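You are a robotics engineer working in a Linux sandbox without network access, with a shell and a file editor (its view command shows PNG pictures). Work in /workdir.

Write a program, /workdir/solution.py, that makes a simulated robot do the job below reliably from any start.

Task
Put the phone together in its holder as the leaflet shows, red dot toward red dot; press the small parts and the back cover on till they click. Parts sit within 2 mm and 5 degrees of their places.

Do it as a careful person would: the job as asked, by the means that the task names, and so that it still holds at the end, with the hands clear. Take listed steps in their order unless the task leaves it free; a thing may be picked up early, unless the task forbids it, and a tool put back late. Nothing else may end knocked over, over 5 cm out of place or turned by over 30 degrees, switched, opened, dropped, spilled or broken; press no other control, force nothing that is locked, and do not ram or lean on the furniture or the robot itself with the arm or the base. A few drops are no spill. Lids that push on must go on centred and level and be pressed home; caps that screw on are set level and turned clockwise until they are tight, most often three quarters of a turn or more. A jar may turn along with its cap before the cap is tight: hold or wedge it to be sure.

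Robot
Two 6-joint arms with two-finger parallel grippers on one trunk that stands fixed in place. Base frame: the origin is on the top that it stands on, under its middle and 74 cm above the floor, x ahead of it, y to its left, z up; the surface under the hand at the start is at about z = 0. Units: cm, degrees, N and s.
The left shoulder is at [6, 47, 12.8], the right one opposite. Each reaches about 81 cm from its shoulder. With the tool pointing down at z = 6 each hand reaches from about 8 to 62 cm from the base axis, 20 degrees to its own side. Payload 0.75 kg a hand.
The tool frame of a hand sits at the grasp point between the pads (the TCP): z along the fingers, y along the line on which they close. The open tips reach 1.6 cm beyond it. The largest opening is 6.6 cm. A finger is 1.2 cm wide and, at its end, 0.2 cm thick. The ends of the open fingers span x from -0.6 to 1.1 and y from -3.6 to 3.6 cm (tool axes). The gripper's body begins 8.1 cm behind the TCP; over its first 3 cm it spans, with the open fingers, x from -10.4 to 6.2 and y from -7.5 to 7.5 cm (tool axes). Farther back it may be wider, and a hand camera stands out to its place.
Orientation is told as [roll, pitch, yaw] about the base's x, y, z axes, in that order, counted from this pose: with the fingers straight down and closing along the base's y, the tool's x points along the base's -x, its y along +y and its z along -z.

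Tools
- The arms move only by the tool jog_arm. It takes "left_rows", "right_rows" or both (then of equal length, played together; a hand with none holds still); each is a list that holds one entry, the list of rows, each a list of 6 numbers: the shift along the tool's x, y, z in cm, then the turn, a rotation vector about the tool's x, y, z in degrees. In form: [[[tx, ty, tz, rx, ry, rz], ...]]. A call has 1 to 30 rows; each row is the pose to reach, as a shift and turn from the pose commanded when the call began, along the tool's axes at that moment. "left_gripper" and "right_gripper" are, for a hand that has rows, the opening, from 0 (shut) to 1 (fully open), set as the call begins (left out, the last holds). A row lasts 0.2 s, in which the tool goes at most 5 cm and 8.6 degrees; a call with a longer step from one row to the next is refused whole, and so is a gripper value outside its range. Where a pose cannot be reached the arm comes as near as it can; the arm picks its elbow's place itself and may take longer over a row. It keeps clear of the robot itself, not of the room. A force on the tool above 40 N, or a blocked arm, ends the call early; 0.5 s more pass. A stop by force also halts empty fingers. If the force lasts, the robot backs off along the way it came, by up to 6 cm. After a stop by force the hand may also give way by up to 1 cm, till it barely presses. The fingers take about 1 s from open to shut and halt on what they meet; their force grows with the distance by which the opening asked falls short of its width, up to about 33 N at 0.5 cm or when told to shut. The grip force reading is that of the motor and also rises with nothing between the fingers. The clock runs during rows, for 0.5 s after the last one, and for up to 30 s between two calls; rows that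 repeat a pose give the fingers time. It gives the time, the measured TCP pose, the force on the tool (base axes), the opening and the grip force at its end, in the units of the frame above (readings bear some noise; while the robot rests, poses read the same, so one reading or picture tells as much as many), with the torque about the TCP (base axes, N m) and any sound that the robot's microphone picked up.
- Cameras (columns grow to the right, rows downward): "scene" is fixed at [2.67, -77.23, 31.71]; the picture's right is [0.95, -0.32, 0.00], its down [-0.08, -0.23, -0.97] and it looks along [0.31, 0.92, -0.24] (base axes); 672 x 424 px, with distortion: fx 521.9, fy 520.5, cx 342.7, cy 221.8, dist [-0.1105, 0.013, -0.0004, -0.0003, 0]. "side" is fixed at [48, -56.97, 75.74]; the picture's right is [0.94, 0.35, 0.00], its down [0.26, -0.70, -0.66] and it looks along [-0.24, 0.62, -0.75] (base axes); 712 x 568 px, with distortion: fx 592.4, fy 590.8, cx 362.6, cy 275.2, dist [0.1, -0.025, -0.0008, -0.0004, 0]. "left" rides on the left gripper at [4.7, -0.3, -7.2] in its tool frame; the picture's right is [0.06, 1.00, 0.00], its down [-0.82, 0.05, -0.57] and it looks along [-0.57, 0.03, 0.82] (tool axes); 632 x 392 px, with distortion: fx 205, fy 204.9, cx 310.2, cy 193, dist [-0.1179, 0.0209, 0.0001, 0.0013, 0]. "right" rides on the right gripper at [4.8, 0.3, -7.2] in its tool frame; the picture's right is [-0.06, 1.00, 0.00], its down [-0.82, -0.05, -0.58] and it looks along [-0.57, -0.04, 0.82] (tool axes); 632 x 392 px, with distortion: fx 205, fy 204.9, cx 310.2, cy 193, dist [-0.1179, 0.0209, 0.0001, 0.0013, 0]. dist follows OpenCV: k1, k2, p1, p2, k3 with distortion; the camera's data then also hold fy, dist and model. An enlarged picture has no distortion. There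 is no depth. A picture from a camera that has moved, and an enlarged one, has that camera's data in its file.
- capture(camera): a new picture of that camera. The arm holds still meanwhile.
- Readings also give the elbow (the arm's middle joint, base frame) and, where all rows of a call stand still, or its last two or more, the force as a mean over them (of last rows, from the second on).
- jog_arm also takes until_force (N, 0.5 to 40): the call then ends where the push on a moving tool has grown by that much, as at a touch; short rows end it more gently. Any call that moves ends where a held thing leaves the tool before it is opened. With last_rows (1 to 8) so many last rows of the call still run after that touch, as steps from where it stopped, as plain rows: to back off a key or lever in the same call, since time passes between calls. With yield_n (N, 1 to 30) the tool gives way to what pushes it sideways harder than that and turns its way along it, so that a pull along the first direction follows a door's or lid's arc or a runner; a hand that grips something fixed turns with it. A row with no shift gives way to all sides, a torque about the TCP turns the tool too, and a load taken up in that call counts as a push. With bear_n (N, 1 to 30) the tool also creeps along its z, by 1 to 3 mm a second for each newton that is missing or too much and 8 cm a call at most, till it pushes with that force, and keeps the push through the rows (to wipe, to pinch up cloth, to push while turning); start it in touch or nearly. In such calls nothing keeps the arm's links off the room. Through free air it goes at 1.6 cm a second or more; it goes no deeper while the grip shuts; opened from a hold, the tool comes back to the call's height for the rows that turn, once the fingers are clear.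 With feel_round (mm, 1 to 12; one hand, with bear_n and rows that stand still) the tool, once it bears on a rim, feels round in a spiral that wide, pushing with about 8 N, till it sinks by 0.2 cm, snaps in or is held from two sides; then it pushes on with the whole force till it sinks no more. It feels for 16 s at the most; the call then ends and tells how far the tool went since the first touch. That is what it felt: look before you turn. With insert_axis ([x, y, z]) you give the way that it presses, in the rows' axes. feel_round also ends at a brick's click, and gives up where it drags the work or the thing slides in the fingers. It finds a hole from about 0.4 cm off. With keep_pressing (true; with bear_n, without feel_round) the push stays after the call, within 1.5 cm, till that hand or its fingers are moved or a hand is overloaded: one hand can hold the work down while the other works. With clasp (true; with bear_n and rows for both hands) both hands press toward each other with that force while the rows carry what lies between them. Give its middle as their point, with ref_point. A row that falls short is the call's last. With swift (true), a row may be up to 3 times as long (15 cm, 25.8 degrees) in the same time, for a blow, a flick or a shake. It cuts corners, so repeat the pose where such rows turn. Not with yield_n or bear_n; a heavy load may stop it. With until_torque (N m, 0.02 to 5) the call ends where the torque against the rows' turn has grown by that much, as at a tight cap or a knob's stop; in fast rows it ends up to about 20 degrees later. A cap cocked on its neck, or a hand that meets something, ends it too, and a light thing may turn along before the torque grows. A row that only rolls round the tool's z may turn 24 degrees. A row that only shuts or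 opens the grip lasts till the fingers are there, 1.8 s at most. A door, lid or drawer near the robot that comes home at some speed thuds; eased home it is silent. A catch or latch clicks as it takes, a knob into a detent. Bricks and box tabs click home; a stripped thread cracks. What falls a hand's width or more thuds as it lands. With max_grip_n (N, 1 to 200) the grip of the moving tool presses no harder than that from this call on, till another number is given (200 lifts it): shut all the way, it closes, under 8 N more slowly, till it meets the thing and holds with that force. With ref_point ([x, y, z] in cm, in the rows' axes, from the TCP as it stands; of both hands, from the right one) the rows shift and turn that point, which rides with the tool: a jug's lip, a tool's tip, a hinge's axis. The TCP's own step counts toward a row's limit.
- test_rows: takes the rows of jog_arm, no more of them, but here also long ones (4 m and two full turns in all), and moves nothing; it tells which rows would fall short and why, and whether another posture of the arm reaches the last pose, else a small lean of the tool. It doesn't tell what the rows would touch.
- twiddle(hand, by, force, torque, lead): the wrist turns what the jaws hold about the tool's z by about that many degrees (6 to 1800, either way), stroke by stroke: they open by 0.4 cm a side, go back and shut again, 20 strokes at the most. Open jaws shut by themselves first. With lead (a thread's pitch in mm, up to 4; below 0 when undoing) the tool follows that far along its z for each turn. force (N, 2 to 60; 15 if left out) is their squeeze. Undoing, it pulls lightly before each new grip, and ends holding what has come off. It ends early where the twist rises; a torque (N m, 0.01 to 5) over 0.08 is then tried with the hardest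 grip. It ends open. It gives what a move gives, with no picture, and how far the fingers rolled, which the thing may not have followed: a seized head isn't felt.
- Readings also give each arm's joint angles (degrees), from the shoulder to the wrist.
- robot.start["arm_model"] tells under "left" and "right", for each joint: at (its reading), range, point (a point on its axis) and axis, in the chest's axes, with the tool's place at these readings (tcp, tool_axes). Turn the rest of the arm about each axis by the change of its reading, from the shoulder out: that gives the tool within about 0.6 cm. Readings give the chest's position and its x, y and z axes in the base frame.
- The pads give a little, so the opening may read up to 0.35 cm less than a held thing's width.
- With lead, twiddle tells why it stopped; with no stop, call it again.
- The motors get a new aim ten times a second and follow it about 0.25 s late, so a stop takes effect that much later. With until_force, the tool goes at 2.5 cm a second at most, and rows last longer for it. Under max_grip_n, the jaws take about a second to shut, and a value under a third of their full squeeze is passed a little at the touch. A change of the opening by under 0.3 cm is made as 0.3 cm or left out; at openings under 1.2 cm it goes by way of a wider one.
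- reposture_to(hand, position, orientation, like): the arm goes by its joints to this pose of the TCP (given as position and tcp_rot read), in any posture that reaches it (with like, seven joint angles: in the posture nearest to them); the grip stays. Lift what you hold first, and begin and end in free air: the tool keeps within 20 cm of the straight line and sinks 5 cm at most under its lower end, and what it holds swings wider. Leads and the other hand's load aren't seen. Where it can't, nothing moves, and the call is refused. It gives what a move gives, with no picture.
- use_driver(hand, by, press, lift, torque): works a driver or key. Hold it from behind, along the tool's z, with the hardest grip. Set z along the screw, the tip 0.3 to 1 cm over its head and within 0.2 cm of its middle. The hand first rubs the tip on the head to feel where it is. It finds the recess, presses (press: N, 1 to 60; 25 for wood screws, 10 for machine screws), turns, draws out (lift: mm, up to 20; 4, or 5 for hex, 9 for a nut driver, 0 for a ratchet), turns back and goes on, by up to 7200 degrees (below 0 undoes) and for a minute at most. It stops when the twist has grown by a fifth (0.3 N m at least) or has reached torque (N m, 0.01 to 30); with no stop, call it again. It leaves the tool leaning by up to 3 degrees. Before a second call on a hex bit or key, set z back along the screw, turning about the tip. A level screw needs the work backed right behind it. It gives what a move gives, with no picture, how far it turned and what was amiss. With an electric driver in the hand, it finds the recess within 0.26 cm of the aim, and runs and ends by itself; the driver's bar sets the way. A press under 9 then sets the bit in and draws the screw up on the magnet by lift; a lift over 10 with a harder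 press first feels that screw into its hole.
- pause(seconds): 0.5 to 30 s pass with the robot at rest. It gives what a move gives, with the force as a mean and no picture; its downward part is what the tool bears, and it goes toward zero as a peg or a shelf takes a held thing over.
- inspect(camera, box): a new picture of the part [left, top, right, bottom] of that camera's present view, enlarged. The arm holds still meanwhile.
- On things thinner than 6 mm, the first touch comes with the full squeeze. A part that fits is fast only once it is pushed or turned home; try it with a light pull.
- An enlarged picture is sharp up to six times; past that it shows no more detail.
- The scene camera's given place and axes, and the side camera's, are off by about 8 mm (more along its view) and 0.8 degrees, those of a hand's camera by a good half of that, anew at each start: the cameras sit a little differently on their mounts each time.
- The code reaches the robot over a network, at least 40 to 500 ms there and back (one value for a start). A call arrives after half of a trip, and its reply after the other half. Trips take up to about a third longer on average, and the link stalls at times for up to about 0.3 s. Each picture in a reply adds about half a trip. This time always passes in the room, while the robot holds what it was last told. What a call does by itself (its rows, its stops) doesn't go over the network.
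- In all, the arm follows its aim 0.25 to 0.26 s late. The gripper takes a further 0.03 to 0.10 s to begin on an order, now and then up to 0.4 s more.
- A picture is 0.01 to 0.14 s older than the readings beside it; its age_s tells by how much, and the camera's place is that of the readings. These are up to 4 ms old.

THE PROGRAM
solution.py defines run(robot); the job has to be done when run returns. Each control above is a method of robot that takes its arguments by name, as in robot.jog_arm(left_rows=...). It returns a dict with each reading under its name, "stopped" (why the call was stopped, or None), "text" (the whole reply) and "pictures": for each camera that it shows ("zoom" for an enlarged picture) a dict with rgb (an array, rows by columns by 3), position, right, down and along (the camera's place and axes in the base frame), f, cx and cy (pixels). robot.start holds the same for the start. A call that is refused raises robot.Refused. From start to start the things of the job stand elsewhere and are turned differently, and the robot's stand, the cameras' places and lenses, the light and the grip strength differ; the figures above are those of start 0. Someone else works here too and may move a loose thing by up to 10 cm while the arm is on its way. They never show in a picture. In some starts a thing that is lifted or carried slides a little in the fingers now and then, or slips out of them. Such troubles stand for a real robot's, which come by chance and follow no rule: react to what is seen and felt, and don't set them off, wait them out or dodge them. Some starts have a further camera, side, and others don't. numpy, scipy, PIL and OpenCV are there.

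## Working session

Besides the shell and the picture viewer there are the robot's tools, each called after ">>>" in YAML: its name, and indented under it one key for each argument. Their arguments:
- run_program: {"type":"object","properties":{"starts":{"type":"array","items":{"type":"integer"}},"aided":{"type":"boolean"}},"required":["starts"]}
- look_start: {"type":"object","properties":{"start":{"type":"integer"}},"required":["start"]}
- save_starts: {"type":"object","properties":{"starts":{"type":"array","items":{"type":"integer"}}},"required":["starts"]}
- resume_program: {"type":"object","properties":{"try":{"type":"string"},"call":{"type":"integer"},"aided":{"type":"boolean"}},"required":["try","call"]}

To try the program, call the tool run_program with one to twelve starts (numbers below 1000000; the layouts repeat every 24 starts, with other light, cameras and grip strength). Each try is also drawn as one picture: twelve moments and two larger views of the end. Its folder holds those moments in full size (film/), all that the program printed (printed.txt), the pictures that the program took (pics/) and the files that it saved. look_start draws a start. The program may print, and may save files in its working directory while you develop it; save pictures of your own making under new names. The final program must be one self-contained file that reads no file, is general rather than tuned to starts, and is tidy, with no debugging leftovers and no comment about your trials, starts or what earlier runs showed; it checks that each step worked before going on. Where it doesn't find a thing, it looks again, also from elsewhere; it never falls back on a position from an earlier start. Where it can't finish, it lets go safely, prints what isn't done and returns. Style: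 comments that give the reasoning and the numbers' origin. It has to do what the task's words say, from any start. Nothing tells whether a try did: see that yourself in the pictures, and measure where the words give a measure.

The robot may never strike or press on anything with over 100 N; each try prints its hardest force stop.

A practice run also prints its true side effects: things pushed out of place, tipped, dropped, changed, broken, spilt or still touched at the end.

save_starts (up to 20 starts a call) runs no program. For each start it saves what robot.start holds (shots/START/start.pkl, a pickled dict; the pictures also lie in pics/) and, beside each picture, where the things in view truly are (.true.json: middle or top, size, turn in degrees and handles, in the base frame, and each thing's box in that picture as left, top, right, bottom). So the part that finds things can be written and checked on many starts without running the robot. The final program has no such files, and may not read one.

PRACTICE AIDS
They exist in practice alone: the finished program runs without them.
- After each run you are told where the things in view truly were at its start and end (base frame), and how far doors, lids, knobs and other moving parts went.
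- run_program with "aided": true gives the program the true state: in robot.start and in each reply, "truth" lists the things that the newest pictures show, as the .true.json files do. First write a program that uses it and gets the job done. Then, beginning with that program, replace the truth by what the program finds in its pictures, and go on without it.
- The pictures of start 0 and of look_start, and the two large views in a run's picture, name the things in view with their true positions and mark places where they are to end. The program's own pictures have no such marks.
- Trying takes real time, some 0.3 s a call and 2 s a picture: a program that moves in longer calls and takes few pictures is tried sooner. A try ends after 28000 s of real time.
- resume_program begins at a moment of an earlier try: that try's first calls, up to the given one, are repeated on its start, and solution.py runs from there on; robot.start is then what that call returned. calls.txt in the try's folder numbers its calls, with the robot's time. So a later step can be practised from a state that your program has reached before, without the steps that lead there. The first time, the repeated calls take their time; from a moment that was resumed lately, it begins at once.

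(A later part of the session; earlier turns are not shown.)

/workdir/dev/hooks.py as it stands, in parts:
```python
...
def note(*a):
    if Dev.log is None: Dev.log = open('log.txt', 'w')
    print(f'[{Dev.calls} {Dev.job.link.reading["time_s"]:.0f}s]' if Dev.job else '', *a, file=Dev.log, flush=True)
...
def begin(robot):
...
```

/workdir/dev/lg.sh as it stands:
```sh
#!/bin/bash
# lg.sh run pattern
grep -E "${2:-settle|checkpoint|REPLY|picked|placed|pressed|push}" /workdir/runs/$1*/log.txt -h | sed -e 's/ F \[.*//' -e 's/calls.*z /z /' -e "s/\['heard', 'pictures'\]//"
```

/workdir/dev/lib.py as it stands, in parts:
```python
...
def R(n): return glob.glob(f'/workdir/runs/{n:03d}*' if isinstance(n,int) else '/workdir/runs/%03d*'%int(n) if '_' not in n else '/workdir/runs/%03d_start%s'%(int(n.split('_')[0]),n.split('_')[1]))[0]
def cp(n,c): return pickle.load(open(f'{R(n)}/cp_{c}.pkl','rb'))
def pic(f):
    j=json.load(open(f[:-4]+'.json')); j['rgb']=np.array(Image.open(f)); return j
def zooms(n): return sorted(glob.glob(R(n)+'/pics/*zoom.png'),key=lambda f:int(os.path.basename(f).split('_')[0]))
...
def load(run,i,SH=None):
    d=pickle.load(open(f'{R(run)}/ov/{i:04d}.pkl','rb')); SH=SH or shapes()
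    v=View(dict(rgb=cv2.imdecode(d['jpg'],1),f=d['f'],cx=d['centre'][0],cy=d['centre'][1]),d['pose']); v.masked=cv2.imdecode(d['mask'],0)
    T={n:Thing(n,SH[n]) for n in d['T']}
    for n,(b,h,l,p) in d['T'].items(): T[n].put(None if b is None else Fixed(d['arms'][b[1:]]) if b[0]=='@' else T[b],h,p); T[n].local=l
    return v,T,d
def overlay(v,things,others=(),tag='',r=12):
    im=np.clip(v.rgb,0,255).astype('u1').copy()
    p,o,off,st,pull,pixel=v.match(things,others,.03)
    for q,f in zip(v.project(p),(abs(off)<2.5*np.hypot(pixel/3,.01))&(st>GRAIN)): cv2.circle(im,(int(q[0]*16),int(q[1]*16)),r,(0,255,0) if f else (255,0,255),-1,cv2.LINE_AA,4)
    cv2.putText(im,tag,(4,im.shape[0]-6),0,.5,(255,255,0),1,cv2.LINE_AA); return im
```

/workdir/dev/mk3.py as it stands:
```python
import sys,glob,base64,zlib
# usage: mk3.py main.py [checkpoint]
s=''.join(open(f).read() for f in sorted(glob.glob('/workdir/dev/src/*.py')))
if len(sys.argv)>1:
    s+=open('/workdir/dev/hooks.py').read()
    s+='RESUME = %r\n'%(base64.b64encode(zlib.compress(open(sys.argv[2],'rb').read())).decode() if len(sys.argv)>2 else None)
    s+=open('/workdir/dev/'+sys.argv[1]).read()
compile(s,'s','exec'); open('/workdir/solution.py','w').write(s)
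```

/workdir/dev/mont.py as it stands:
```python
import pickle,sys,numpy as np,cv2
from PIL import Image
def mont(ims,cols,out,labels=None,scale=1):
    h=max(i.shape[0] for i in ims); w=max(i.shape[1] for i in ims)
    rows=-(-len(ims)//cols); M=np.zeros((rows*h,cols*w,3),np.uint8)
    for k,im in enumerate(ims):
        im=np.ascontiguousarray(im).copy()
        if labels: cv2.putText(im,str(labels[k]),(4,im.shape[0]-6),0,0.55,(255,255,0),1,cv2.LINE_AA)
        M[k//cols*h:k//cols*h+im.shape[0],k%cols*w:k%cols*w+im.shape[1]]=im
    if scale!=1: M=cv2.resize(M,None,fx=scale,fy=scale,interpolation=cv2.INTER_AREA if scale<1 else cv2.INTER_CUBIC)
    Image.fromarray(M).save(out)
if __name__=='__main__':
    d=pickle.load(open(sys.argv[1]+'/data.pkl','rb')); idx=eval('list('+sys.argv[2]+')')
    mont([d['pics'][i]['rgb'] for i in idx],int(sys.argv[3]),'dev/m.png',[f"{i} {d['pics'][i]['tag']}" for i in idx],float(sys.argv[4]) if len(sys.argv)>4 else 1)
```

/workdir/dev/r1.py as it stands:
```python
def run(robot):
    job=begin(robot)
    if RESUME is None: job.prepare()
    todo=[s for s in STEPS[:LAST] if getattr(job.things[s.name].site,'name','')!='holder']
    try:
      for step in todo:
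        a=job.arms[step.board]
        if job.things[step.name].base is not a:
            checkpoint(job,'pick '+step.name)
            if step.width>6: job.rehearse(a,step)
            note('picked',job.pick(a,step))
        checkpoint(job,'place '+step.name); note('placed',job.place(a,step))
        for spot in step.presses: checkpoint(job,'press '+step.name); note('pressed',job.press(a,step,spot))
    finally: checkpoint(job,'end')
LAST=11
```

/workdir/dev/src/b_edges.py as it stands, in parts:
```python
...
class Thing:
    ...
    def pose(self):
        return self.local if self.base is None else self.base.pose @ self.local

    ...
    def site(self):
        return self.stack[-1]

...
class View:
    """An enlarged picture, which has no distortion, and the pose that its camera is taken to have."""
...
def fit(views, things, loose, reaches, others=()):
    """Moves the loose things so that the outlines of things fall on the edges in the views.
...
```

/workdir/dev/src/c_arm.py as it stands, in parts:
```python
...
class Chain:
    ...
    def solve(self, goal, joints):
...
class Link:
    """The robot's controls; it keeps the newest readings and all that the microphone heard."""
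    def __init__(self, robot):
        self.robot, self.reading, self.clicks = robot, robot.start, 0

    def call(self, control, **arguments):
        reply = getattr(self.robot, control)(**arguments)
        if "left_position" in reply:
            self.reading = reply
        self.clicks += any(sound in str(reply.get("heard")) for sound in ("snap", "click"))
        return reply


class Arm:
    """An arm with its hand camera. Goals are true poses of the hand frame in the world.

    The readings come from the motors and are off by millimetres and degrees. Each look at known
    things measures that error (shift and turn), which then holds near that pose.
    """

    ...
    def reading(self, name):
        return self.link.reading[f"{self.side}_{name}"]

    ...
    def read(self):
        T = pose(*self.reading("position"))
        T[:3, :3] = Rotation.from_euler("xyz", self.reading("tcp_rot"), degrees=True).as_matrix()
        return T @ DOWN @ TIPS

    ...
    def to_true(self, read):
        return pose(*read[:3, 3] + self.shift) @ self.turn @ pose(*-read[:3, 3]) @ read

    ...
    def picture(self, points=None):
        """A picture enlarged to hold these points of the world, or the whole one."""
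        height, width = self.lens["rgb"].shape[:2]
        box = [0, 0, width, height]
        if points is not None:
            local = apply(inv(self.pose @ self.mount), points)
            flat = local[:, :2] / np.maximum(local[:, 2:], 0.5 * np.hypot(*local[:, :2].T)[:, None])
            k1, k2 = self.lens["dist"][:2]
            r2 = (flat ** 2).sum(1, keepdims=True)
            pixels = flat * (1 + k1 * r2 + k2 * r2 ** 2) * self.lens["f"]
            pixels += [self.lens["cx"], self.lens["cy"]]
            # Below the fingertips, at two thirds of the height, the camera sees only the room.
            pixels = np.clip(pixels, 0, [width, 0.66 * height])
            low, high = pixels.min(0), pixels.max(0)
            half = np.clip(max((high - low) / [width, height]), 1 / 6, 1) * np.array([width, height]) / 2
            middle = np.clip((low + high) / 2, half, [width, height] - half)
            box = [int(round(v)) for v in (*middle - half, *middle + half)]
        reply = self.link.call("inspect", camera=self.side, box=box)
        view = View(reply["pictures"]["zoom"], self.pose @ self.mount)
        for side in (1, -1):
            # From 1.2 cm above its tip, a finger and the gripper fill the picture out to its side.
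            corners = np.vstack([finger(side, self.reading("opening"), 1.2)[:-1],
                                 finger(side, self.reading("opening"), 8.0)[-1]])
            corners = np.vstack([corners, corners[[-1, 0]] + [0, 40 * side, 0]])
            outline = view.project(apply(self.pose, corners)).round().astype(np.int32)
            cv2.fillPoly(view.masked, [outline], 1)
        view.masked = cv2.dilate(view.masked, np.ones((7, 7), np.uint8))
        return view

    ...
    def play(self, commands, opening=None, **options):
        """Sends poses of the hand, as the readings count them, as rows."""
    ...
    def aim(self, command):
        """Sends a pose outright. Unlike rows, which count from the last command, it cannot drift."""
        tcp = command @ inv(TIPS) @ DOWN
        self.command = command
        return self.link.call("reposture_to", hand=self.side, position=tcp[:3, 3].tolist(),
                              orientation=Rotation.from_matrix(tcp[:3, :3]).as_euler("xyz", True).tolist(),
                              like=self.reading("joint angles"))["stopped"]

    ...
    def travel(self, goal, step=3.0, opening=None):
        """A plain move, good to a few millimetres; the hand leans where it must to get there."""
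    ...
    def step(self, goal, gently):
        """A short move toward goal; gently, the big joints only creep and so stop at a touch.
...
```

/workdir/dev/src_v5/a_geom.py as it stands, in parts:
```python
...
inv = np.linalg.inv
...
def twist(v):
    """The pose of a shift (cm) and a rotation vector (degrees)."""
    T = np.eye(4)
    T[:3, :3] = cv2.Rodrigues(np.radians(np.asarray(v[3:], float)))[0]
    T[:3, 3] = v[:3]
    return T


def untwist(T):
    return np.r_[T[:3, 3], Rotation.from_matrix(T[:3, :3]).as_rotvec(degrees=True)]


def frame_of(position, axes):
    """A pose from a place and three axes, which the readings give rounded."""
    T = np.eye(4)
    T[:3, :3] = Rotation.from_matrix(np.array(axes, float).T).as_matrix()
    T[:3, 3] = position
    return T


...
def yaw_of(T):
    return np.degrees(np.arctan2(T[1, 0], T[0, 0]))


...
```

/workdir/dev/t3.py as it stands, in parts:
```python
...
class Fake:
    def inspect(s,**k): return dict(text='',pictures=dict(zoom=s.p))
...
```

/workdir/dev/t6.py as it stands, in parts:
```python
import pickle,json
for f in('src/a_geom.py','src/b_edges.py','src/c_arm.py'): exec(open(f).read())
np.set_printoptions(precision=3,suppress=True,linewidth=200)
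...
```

```bash
cd /workdir/dev; python3 - <<'E'
from lib import *
out,ch=pickle.load(open(R(55)+'/play.pkl','rb'))
import itertools
for key,g in itertools.groupby(out,lambda o:o[:3]):
    g=list(g); print(key,'share %.2f'%min(o[4] for o in g))
    print(' ang',' '.join('%5d'%o[3] for o in g))
    for j in range(6):
        e=np.array([o[6][j]-o[5][j] for o in g])
        if np.ptp(e)>.35: print('  j%d'%(j+1),' '.join('%5.1f'%x for x in e))
E
```

```text
('right', 0, 0) share 0.85
 ang   -16   -12    -9    -6    -4    -2     0     2     4     6     9    12    16    12     6     2    -2    -6   -12
('right', 0, 1) share 0.83
 ang   -16   -12    -9    -6    -4    -2     0     2     4     6     9    12    16    12     6     2    -2    -6   -12
  j4  -1.7  -1.6  -1.5  -1.6  -1.5  -1.5  -1.4  -1.4  -1.4  -1.4  -1.3  -1.3  -1.3  -1.3  -1.4  -1.4  -1.5  -1.5  -1.7
  j6   0.5   0.4   0.3   0.3   0.3   0.3   0.2   0.2   0.1   0.2   0.1   0.1   0.1   0.1   0.2   0.2   0.2   0.3   0.4
('right', 90, 0) share 0.93
 ang   -16   -12    -9    -6    -4    -2     0     2     4     6     9    12    16    12     6     2    -2    -6   -12
  j4  -2.1  -2.0  -2.0  -1.8  -1.8  -1.8  -1.8  -1.7  -1.7  -1.7  -1.7  -1.6  -1.6  -1.6  -1.7  -1.7  -1.8  -1.9  -2.0
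  j6   0.7   0.6   0.5   0.4   0.4   0.3   0.3   0.3   0.2   0.2   0.2   0.1   0.1   0.2   0.2   0.2   0.3   0.4   0.6
('right', 90, 1) share 0.92
 ang   -16   -12    -9    -6    -4    -2     0     2     4     6     9    12    16    12     6     2    -2    -6   -12
  j5  -0.5  -0.4  -0.4  -0.4  -0.3  -0.3  -0.3  -0.3  -0.2  -0.2  -0.2  -0.1  -0.1  -0.1  -0.2  -0.3  -0.3  -0.3  -0.4
('left', 0, 0) share 0.24
 ang   -16   -12    -9    -6    -4    -2     0     2     4     6     9    12    16    12     6     2    -2    -6   -12
  j1   2.9   2.0  -0.5   2.1   2.2   2.3   2.3   2.4   2.4   2.5   2.5   2.6   2.6   2.6   2.5   2.3   2.2   2.2   2.0
  j2  -2.8  -4.9  -4.4  -1.7  -1.7  -1.7  -1.6  -1.6  -1.5  -1.4  -1.3  -1.2  -1.0  -1.2  -1.4  -1.5  -1.7  -1.8  -2.0
  j3   5.2   7.5   5.5   2.4   2.3   2.3   2.2   2.1   2.0   2.0   1.9   1.8   1.6   1.8   2.0   2.1   2.3   2.4   2.7
  j4  -3.0  -2.4  -1.2  -4.2  -4.4  -4.4  -4.4  -4.5  -4.4  -4.5  -4.4  -4.4  -4.4  -4.5  -4.5  -4.4  -4.4  -4.3  -4.2
  j5  -7.1  -8.1  -4.2  -1.4  -1.3  -1.3  -1.1  -1.0  -0.9  -0.8  -0.5  -0.4  -0.1  -0.4  -0.8  -1.0  -1.3  -1.5  -1.8
  j6  -0.3  -4.7  -4.5   1.1   1.2   1.3   1.3   1.5   1.5   1.6   1.6   1.7   1.7   1.7   1.6   1.4   1.2   1.1   0.8
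('left', 0, 1) share 0.87
 ang   -16   -12    -9    -6    -4    -2     0     2     4     6     9    12    16    12     6     2    -2    -6   -12
  j1   3.1   2.9   2.8   2.6   2.5   2.4   2.3   2.2   2.1   2.1   1.9   1.9   1.8   1.9   2.1   2.2   2.4   2.6   2.9
  j2  -1.8  -1.8  -1.8  -1.7  -1.7  -1.7  -1.7  -1.6  -1.6  -1.6  -1.5  -1.5  -1.5  -1.5  -1.6  -1.6  -1.7  -1.7  -1.8
  j4  -6.1  -5.6  -5.3  -4.9  -4.7  -4.6  -4.4  -4.3  -4.2  -4.1  -3.9  -3.8  -3.6  -3.8  -4.1  -4.2  -4.6  -5.0  -5.6
  j6   3.2   2.5   2.3   1.9   1.7   1.5   1.4   1.3   1.1   1.0   0.8   0.8   0.7   0.8   1.0   1.2   1.6   1.9   2.6
```

```bash
cd /workdir/dev; cat > t1.py <<'E'
from lib import *
from mont import mont
c=cp(54,803); st=c['start']
class Rb: start=st
for s in('left','right'): st['pictures'][s]['rgb']=np.zeros((392,632,3))
a=Arm(Link(Rb),'right'); nominal=a.mount; mount=c['A']['right']['mount']
v0,T,d=load(54,73); site=T['right']; things=[t for t in T.values() if t.site is site]; ims=[]
q=np.array([20,0,100,0,70,-50.])
for f in zooms(54)[-4:]:
    p=pic(f); read=frame_of(p['position'],[p[k] for k in('right','down','along')])@inv(nominal)
    a.shift=np.array([.08,-.17,-.2]); a.turn=twist([0,0,0,-1.15,-.79,1.19]); hand=a.to_true(read)
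    v=View(p,hand@mount); site.local=site.home
    s=fit([v],things,{site:([1,1,1,3,3,3],inv(site.home)@hand)},(.6,.4,.3,.2,.1,.06,.04,.03))
    ims.append(overlay(v,things))
    true=site.home@inv(site.local)@hand; q=a.chain.solve(read,q)
    print('%.2f'%s,true[:3,3]-read[:3,3],untwist(true@inv(read))[3:],'q',q.round(2),'e',(a.chain.solve(true,q)-q).round(2))
mont(ims,2,'m.png',None,1.1)
E
python3 t1.py
```

```text
0.88 [ 0.315 -0.216 -0.176] [-1.054 -0.775  1.077] q [ 30.65 -14.95 137.53  16.84  52.35 -73.42] e [ 0.22  0.49 -0.27 -1.47 -0.32 -0.14]
0.92 [ 0.328 -0.163 -0.219] [-0.857 -0.813  1.12 ] q [ 30.73 -11.47 140.19  18.15  46.37 -75.15] e [ 0.17  0.57 -0.23 -1.3  -0.57 -0.27]
0.89 [ 0.295 -0.15  -0.227] [-0.863 -0.778  1.184] q [ 30.89  -9.92 141.05  18.84  44.3  -76.25] e [ 0.23  0.58 -0.22 -1.34 -0.56 -0.21]
0.89 [ 0.286 -0.166 -0.243] [-0.795 -0.776  1.252] q [ 30.97  -8.26 141.23  19.12  44.01 -76.02] e [ 0.18  0.57 -0.18 -1.27 -0.59 -0.36]
```

View /workdir/dev/m.png

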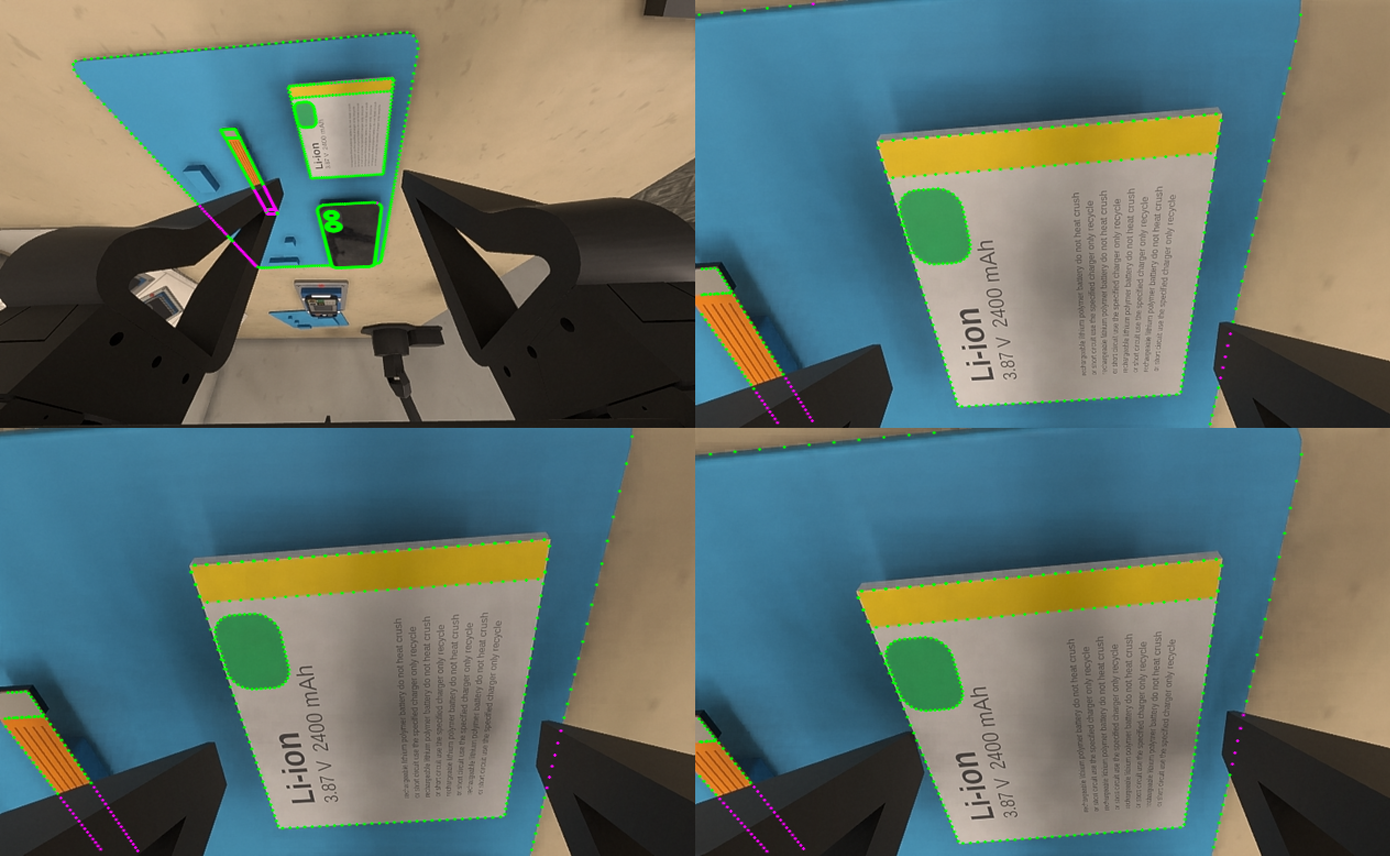

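```bash
cd /workdir/dev; cat > r2.py <<'E'
def run(robot):
    job=begin(robot); a=job.arms['right']; nominal=a.mount
    r=robot.inspect(camera='right',box=[0,0,632,392]); note(list(r),r['text'][:300],{k:v for k,v in r['pictures']['zoom'].items() if k!='rgb'})
    goal=pose(25.6,-30.5,5,96)@twist([0,0,0,0,-15,0])
    a.aim(pose(z=8)@goal)
    rng=np.random.default_rng(0)
    for i in range(12):
        if i%4==0: a.travel(pose(z=-i*.1)@goal,1.5)
        else: a.step(pose(*rng.normal(0,.1,2),-i*.1)@goal,False)
        s=''
        for k in range(4):
            s+=str(((a.read-goal)[:3,3]*100).round().astype(int))+'%.1f '%job.link.reading['time_s']
            if k==0:
                p=job.link.call('inspect',camera='right',box=[0,0,632,392])['pictures']['zoom']
                T=frame_of(p['position'],[p[k] for k in('right','down','along')])@inv(nominal); s+='pic'+str(((T-goal)[:3,3]*100).round().astype(int))
            else: job.link.call('pause',seconds=.5)
        note(s)
E
python3 mk3.py r2.py
```

```text
(no output)
```

>>> run_program:
  starts: [0]

```text
start 0: the program ran to its end; ended at 64 s after 62 calls; force stops 0; side effects: none; picture: runs/056_start0/film.png
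truly, at the start (base frame, cm): phone frame middle [28.1, 29.3, 1.8], turned -79.0 degrees; main board middle [36.6, 37.7, 1.5], turned -79.0 degrees; charging board middle [33.8, -10.2, 1.6], turned -84.0 degrees; phone battery middle [25.6, -30.5, 1.6], turned -84.0 degrees; large camera middle [38.1, 30.3, 1.6], turned -79.0 degrees; small camera middle [39.1, 24.8, 1.6], turned -79.0 degrees; loudspeaker middle [32.0, -15.8, 1.6], turned -84.0 degrees; vibration motor middle [36.8, -15.3, 1.6], turned -84.0 degrees; board shield middle [37.8, -25.9, 1.4], turned -84.0 degrees; connector strip middle [33.0, -26.3, 1.3], turned -84.0 degrees; back cover middle [24.2, -16.8, 1.5], turned -84.0 degrees; blue parts board middle [30.3, -21.4, 0.7], turned -84.0 degrees; blue parts board middle [33.2, 30.4, 0.7], turned -79.0 degrees; leaflet middle [62.0, 4.0, 13.3], turned -87.0 degrees
truly, at the end (base frame, cm): phone frame middle [28.1, 29.3, 1.8], turned -79.0 degrees; main board middle [36.6, 37.7, 1.5], turned -79.0 degrees; charging board middle [33.8, -10.2, 1.6], turned -84.0 degrees; phone battery middle [25.6, -30.5, 1.6], turned -84.0 degrees; large camera middle [38.1, 30.3, 1.6], turned -79.0 degrees; small camera middle [39.1, 24.8, 1.6], turned -79.0 degrees; loudspeaker middle [32.0, -15.8, 1.6], turned -84.0 degrees; vibration motor middle [36.8, -15.3, 1.6], turned -84.0 degrees; board shield middle [37.8, -25.9, 1.4], turned -84.0 degrees; connector strip middle [33.0, -26.3, 1.3], turned -84.0 degrees; back cover middle [24.2, -16.8, 1.5], turned -84.0 degrees; blue parts board middle [30.3, -21.4, 0.7], turned -84.0 degrees; blue parts board middle [33.2, 30.4, 0.7], turned -79.0 degrees; leaflet middle [62.0, 4.0, 13.3], turned -87.0 degrees
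```

```bash
cd /workdir/dev; cat ../runs/056_start0/log.txt | cut -c1-700
```

```text
[0 0s] ['stopped', 'text', '0.84 times; it has an f, cx and cy of its own', 'pictures'] 0.84 times; it has an f, cx and cy of its own {'position': array([ 27.46, -13.92,  28.78]), 'right': array([ 0.05,  1.  , -0.02]), 'down': array([ 0.82, -0.03,  0.57]), 'along': array([ 0.56, -0.05, -0.82]), 'f': 172.3, 'cx': 313.3, 'cy': 192.1, 'age_s': 0.031}
[6 9s] [ 3 -2  8]5.0 pic[-19  -3   8][ 3 -2  8]5.0 [ 2 -4  6]6.6 [ 1 -5  4]7.8 
[11 14s] [7 7 3]9.9 pic[-14   8   3][7 7 3]9.9 [5 6 1]11.4 [4 4 0]12.6 
[16 19s] [ 11   3 -20]14.8 pic[-13   5 -20][ 11   3 -20]14.8 [ 11   2 -22]16.3 [ 10   2 -22]17.6 
[21 24s] [ 14  10 -12]19.8 pic[-9 10 -9][ 14  10 -12]19.8 [ 12   9 -13]21.3 [ 10   9 -13]22.5 
[26 29s] [  7   2 -44]25.1 pic[-17   3 -42][  7   2 -44]25.1 [  4   0 -46]26.7 [  4  -1 -47]27.9 
[31 34s] [  2  -3 -67]30.0 pic[-18  -1 -61][  2  -3 -67]30.0 [  6  -1 -66]31.5 [  9  -2 -63]32.9 
[36 39s] [ 12  -2 -32]35.1 pic[ -8  -2 -30][ 12  -2 -32]35.1 [ 10  -4 -33]36.6 [  9  -5 -34]37.8 
[41 44s] [ -3   0 -76]40.0 pic[-28  -2 -78][ -3   0 -76]40.0 [ -9  -1 -81]41.5 [-10  -2 -82]42.7 
[46 49s] [ -7  -2 -82]45.3 pic[-29  -3 -80][ -7  -2 -82]45.3 [ -4  -1 -80]46.8 [ -3   1 -78]48.0 
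[51 54s] [  0   5 -64]50.2 pic[-24   4 -61][  0   5 -64]50.2 [ -4   3 -66]51.8 [ -7   2 -63]53.0 
[56 59s] [-11   1 -97]55.2 pic[-35   2 -98][-11   1 -97]55.2 [ -14   -2 -106]56.7 [ -15   -3 -107]57.9 
[61 64s] [  -4   -1 -106]60.1 pic[ -26    0 -104][  -4   -1 -106]60.1 [  -2    0 -105]61.6 [   0    0 -104]62.8 
```

```bash
cd /workdir/dev; python3 - <<'E'
from lib import *
out,ch=pickle.load(open(R(55)+'/play.pkl','rb'))
fs=zooms(55)[-len(out):]
st=pickle.load(open('/workdir/shots/0/start.pkl','rb'))
class Rb: start=st
for side in('right','left'):
  a=Arm(Link(Rb),side); nominal=a.mount; print(side,nominal[:3,3])
  for o,f in list(zip(out,fs))[::6]:
    if o[0]!=side: continue
    j=json.load(open(f[:-4]+'.json')); cam=frame_of(j['position'],[j[k] for k in('right','down','along')]); T=cam@inv(nominal); read=o[8]
    print(o[1:4],'yaw %.0f'%yaw_of(read),(T-read)[:3,3],untwist(T@inv(read))[3:],'at camera',(cam-read@nominal)[:3,3])
E
```

```text
right [-4.629  0.202  8.807]
(0, 0, -16) yaw 44 [-0.083  0.015 -0.   ] [-0.124  0.149 -0.003] at camera [-0.061  0.034  0.016]
(0, 0, 0) yaw 46 [-0.105  0.026 -0.006] [-0.123  0.111 -0.017] at camera [-0.089  0.046  0.008]
(0, 0, 16) yaw 45 [-0.069  0.074  0.045] [-0.146  0.07   0.073] at camera [-0.053  0.094  0.059]
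(0, 0, -12) yaw 46 [-0.106  0.023  0.006] [-0.127  0.14   0.053] at camera [-0.083  0.038  0.022]
(0, 1, -2) yaw 45 [-0.088  0.051  0.028] [-0.075  0.051 -0.009] at camera [-0.08   0.063  0.035]
(0, 1, 12) yaw 46 [-0.104  0.035 -0.006] [-0.108  0.065  0.025] at camera [-0.092  0.052 -0.001]
(0, 1, -6) yaw 45 [-0.072  0.071  0.008] [-0.099  0.081  0.012] at camera [-0.059  0.084  0.02 ]
(90, 0, -4) yaw 135 [-0.268 -0.098 -0.014] [-0.24  -0.125  0.001] at camera [-0.286 -0.061  0.009]
(90, 0, 9) yaw 135 [-0.264 -0.093  0.007] [-0.271 -0.131  0.042] at camera [-0.282 -0.049  0.029]
(90, 0, -2) yaw 135 [-0.238 -0.107 -0.022] [-0.268 -0.094  0.007] at camera [-0.252 -0.066  0.   ]
(90, 1, -6) yaw 135 [-0.256 -0.086  0.027] [-0.29  -0.063  0.026] at camera [-0.263 -0.043  0.053]
(90, 1, 6) yaw 135 [-0.275 -0.069 -0.006] [-0.227 -0.04   0.003] at camera [-0.281 -0.033  0.007]
(90, 1, 2) yaw 135 [-0.248 -0.087 -0.009] [-0.229 -0.106 -0.02 ] at camera [-0.265 -0.052  0.01 ]
left [-4.362 -0.353  8.824]
(0, 0, -9) yaw -26 [ 0.018  0.041 -0.001] [ 0.026 -0.104 -0.046] at camera [ 0.004  0.039 -0.004]
(0, 0, 4) yaw -29 [0.063 0.045 0.008] [ 0.053 -0.099 -0.024] at camera [0.049 0.038 0.003]
(0, 0, 6) yaw -29 [ 0.071  0.043 -0.028] [-0.019 -0.109 -0.023] at camera [ 0.055  0.048 -0.036]
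(0, 1, -12) yaw -28 [ 0.059  0.025 -0.047] [ 0.036 -0.107 -0.015] at camera [ 0.046  0.022 -0.055]
(0, 1, 2) yaw -29 [0.07  0.06  0.005] [ 0.044 -0.085 -0.012] at camera [0.057 0.054 0.002]
(0, 1, 12) yaw -30 [ 0.046  0.046 -0.005] [ 0.04  -0.116 -0.13 ] at camera [ 0.03   0.044 -0.008]
```

```bash
cd /workdir/dev; python3 - <<'E'
s=open('src/c_arm.py').read()
s=s.replace('''        self.robot, self.reading, self.clicks = robot, robot.start, 0
''','''        self.robot, self.reading, self.clicks, self.calm = robot, robot.start, 0, True
''')
s=s.replace('''            self.reading = reply
''','''            self.reading, self.calm = reply, control == "pause"
''')
s=s.replace('''        return reply


class Arm:''','''        return reply

    def rest(self):
        """Waits for the wrist to stop swinging; a picture brings no readings of its own."""
        if not self.calm:
            self.call("pause", seconds=0.5)


class Arm:''')
s=s.replace('''        height, width = self.lens["rgb"].shape[:2]
        box''','''        self.link.rest()
        height, width = self.lens["rgb"].shape[:2]
        box''')
open('src/c_arm.py','w').write(s)
E
head -3 ../runs/054_start0/calls.txt; tail -2 ../runs/054_start0/calls.txt; python3 mk3.py r1.py ../runs/054_start0/cp_803.pkl
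```

```text
1 1.6 s reposture_to
2 2.9 s jog_arm
3 3.1 s inspect
822 1379.4 s reposture_to
823 1379.7 s inspect
```

>>> resume_program:
  try: "054_start0"
  call: 803

```text
start 0: the program crashed; ended at 1572 s after 143 calls; force stops 0; side effects: none; picture: runs/057_start0/film.png
truly, at the start (base frame, cm): phone frame middle [28.1, 29.3, 1.8], turned -79.0 degrees; main board middle [36.6, 37.7, 1.5], turned -79.0 degrees; charging board middle [33.8, -10.2, 1.6], turned -84.0 degrees; phone battery middle [25.6, -30.5, 1.6], turned -84.0 degrees; large camera middle [38.1, 30.3, 1.6], turned -79.0 degrees; small camera middle [39.1, 24.8, 1.6], turned -79.0 degrees; loudspeaker middle [32.0, -15.8, 1.6], turned -84.0 degrees; vibration motor middle [36.8, -15.3, 1.6], turned -84.0 degrees; board shield middle [37.8, -25.9, 1.4], turned -84.0 degrees; connector strip middle [33.0, -26.3, 1.3], turned -84.0 degrees; back cover middle [24.2, -16.8, 1.5], turned -84.0 degrees; blue parts board middle [30.3, -21.4, 0.7], turned -84.0 degrees; blue parts board middle [33.2, 30.4, 0.7], turned -79.0 degrees; leaflet middle [62.0, 4.0, 13.3], turned -87.0 degrees
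truly, at the end (base frame, cm): phone frame middle [28.9, 8.5, 2.4], turned -90.0 degrees; main board middle [28.9, 3.8, 2.4], turned -90.0 degrees; charging board middle [28.9, 14.1, 2.4], turned -90.0 degrees; phone battery middle [28.9, 9.5, 2.5], turned -90.0 degrees; large camera middle [30.8, 4.8, 2.6], turned -88.0 degrees; small camera middle [30.8, 2.9, 2.6], turned -90.0 degrees; loudspeaker middle [27.5, 14.1, 2.5], turned -90.0 degrees; vibration motor middle [30.5, 14.0, 2.5], turned -90.0 degrees; board shield middle [27.3, 4.2, 2.5], turned -90.0 degrees; connector strip middle [28.8, 9.1, 2.8], turned -90.0 degrees; back cover middle [24.1, -16.8, 1.5], turned -85.0 degrees; blue parts board middle [33.2, 30.4, 0.7], turned -79.0 degrees; blue parts board middle [30.1, -21.5, 0.7], turned -85.0 degrees; leaflet middle [62.0, 4.0, 13.3], turned -87.0 degrees
Traceback (most recent call last):
  File "solution.py", line 1135, in run
    checkpoint(job,'place '+step.name); note('placed',job.place(a,step))
                                                      ~~~~~~~~~^^^^^^^^
  File "solution.py", line 975, in place
    self.approach(arm, holder, hand_for(0))
    ~~~~~~~~~~~~~^^^^^^^^^^^^^^^^^^^^^^^^^^
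  File "solution.py", line 910, in approach
    arm.travel(over, opening=opening)
    ~~~~~~~~~~^^^^^^^^^^^^^^^^^^^^^^^
  File "solution.py", line 572, in travel
    self.glide(self.chain.forward(self.lead(joints, change))[0], step, opening)
    ~~~~~~~~~~^^^^^^^^^^^^^^^^^^^^^^^^^^^^^^^^^^^^^^^^^^^^^^^^^^^^^^^^^^^^^^^^^
  File "solution.py", line 551, in glide
    raise Trouble(f"the {self.side} arm was stopped: {stopped}")
<run_path>.Trouble: the right arm was stopped: stopped in row 15 (right hand): the held thing left the tool; the commanded pose is now the measured one
```

```bash
cd /workdir/dev; ./lg.sh 057 "checkpoint|REPLY|picked|placed|pressed|push|calibrate|settle False|measure .* in (frame)|grip \(0" | cut -c1-230
```

```text
[803 1348s] == checkpoint 803 pick battery cpu 1
[836 1403s]   grip (0,) {'max_grip_n': 15} 5.78 16.0
[841 1408s] picked 1.0
[841 1408s] == checkpoint 841 place battery cpu 1
[908 1502s]   measure battery in frame 20 share 1.00 off [ 0.01 -0.03  0.02 -0.04  0.06 -0.05] local [-1.09 -0.03  0.28]
[908 1502s] placed 1.0
[908 1502s] == checkpoint 908 pick connector strip cpu 2
[939 1561s]   grip (0,) {'max_grip_n': 15} 0.87 19.2
[944 1565s] picked 0.8120805369127517
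[944 1565s] == checkpoint 944 place connector strip cpu 2
[946 1571s]    REPLY jog_arm stopped in row 15 (right hand): the held thing left the tool; the commanded pose is now the measured one ['stopped in row 15 (right hand): the held thing left the tool; the commanded pose is now the me
[946 1571s] == checkpoint 946 end cpu 2
```

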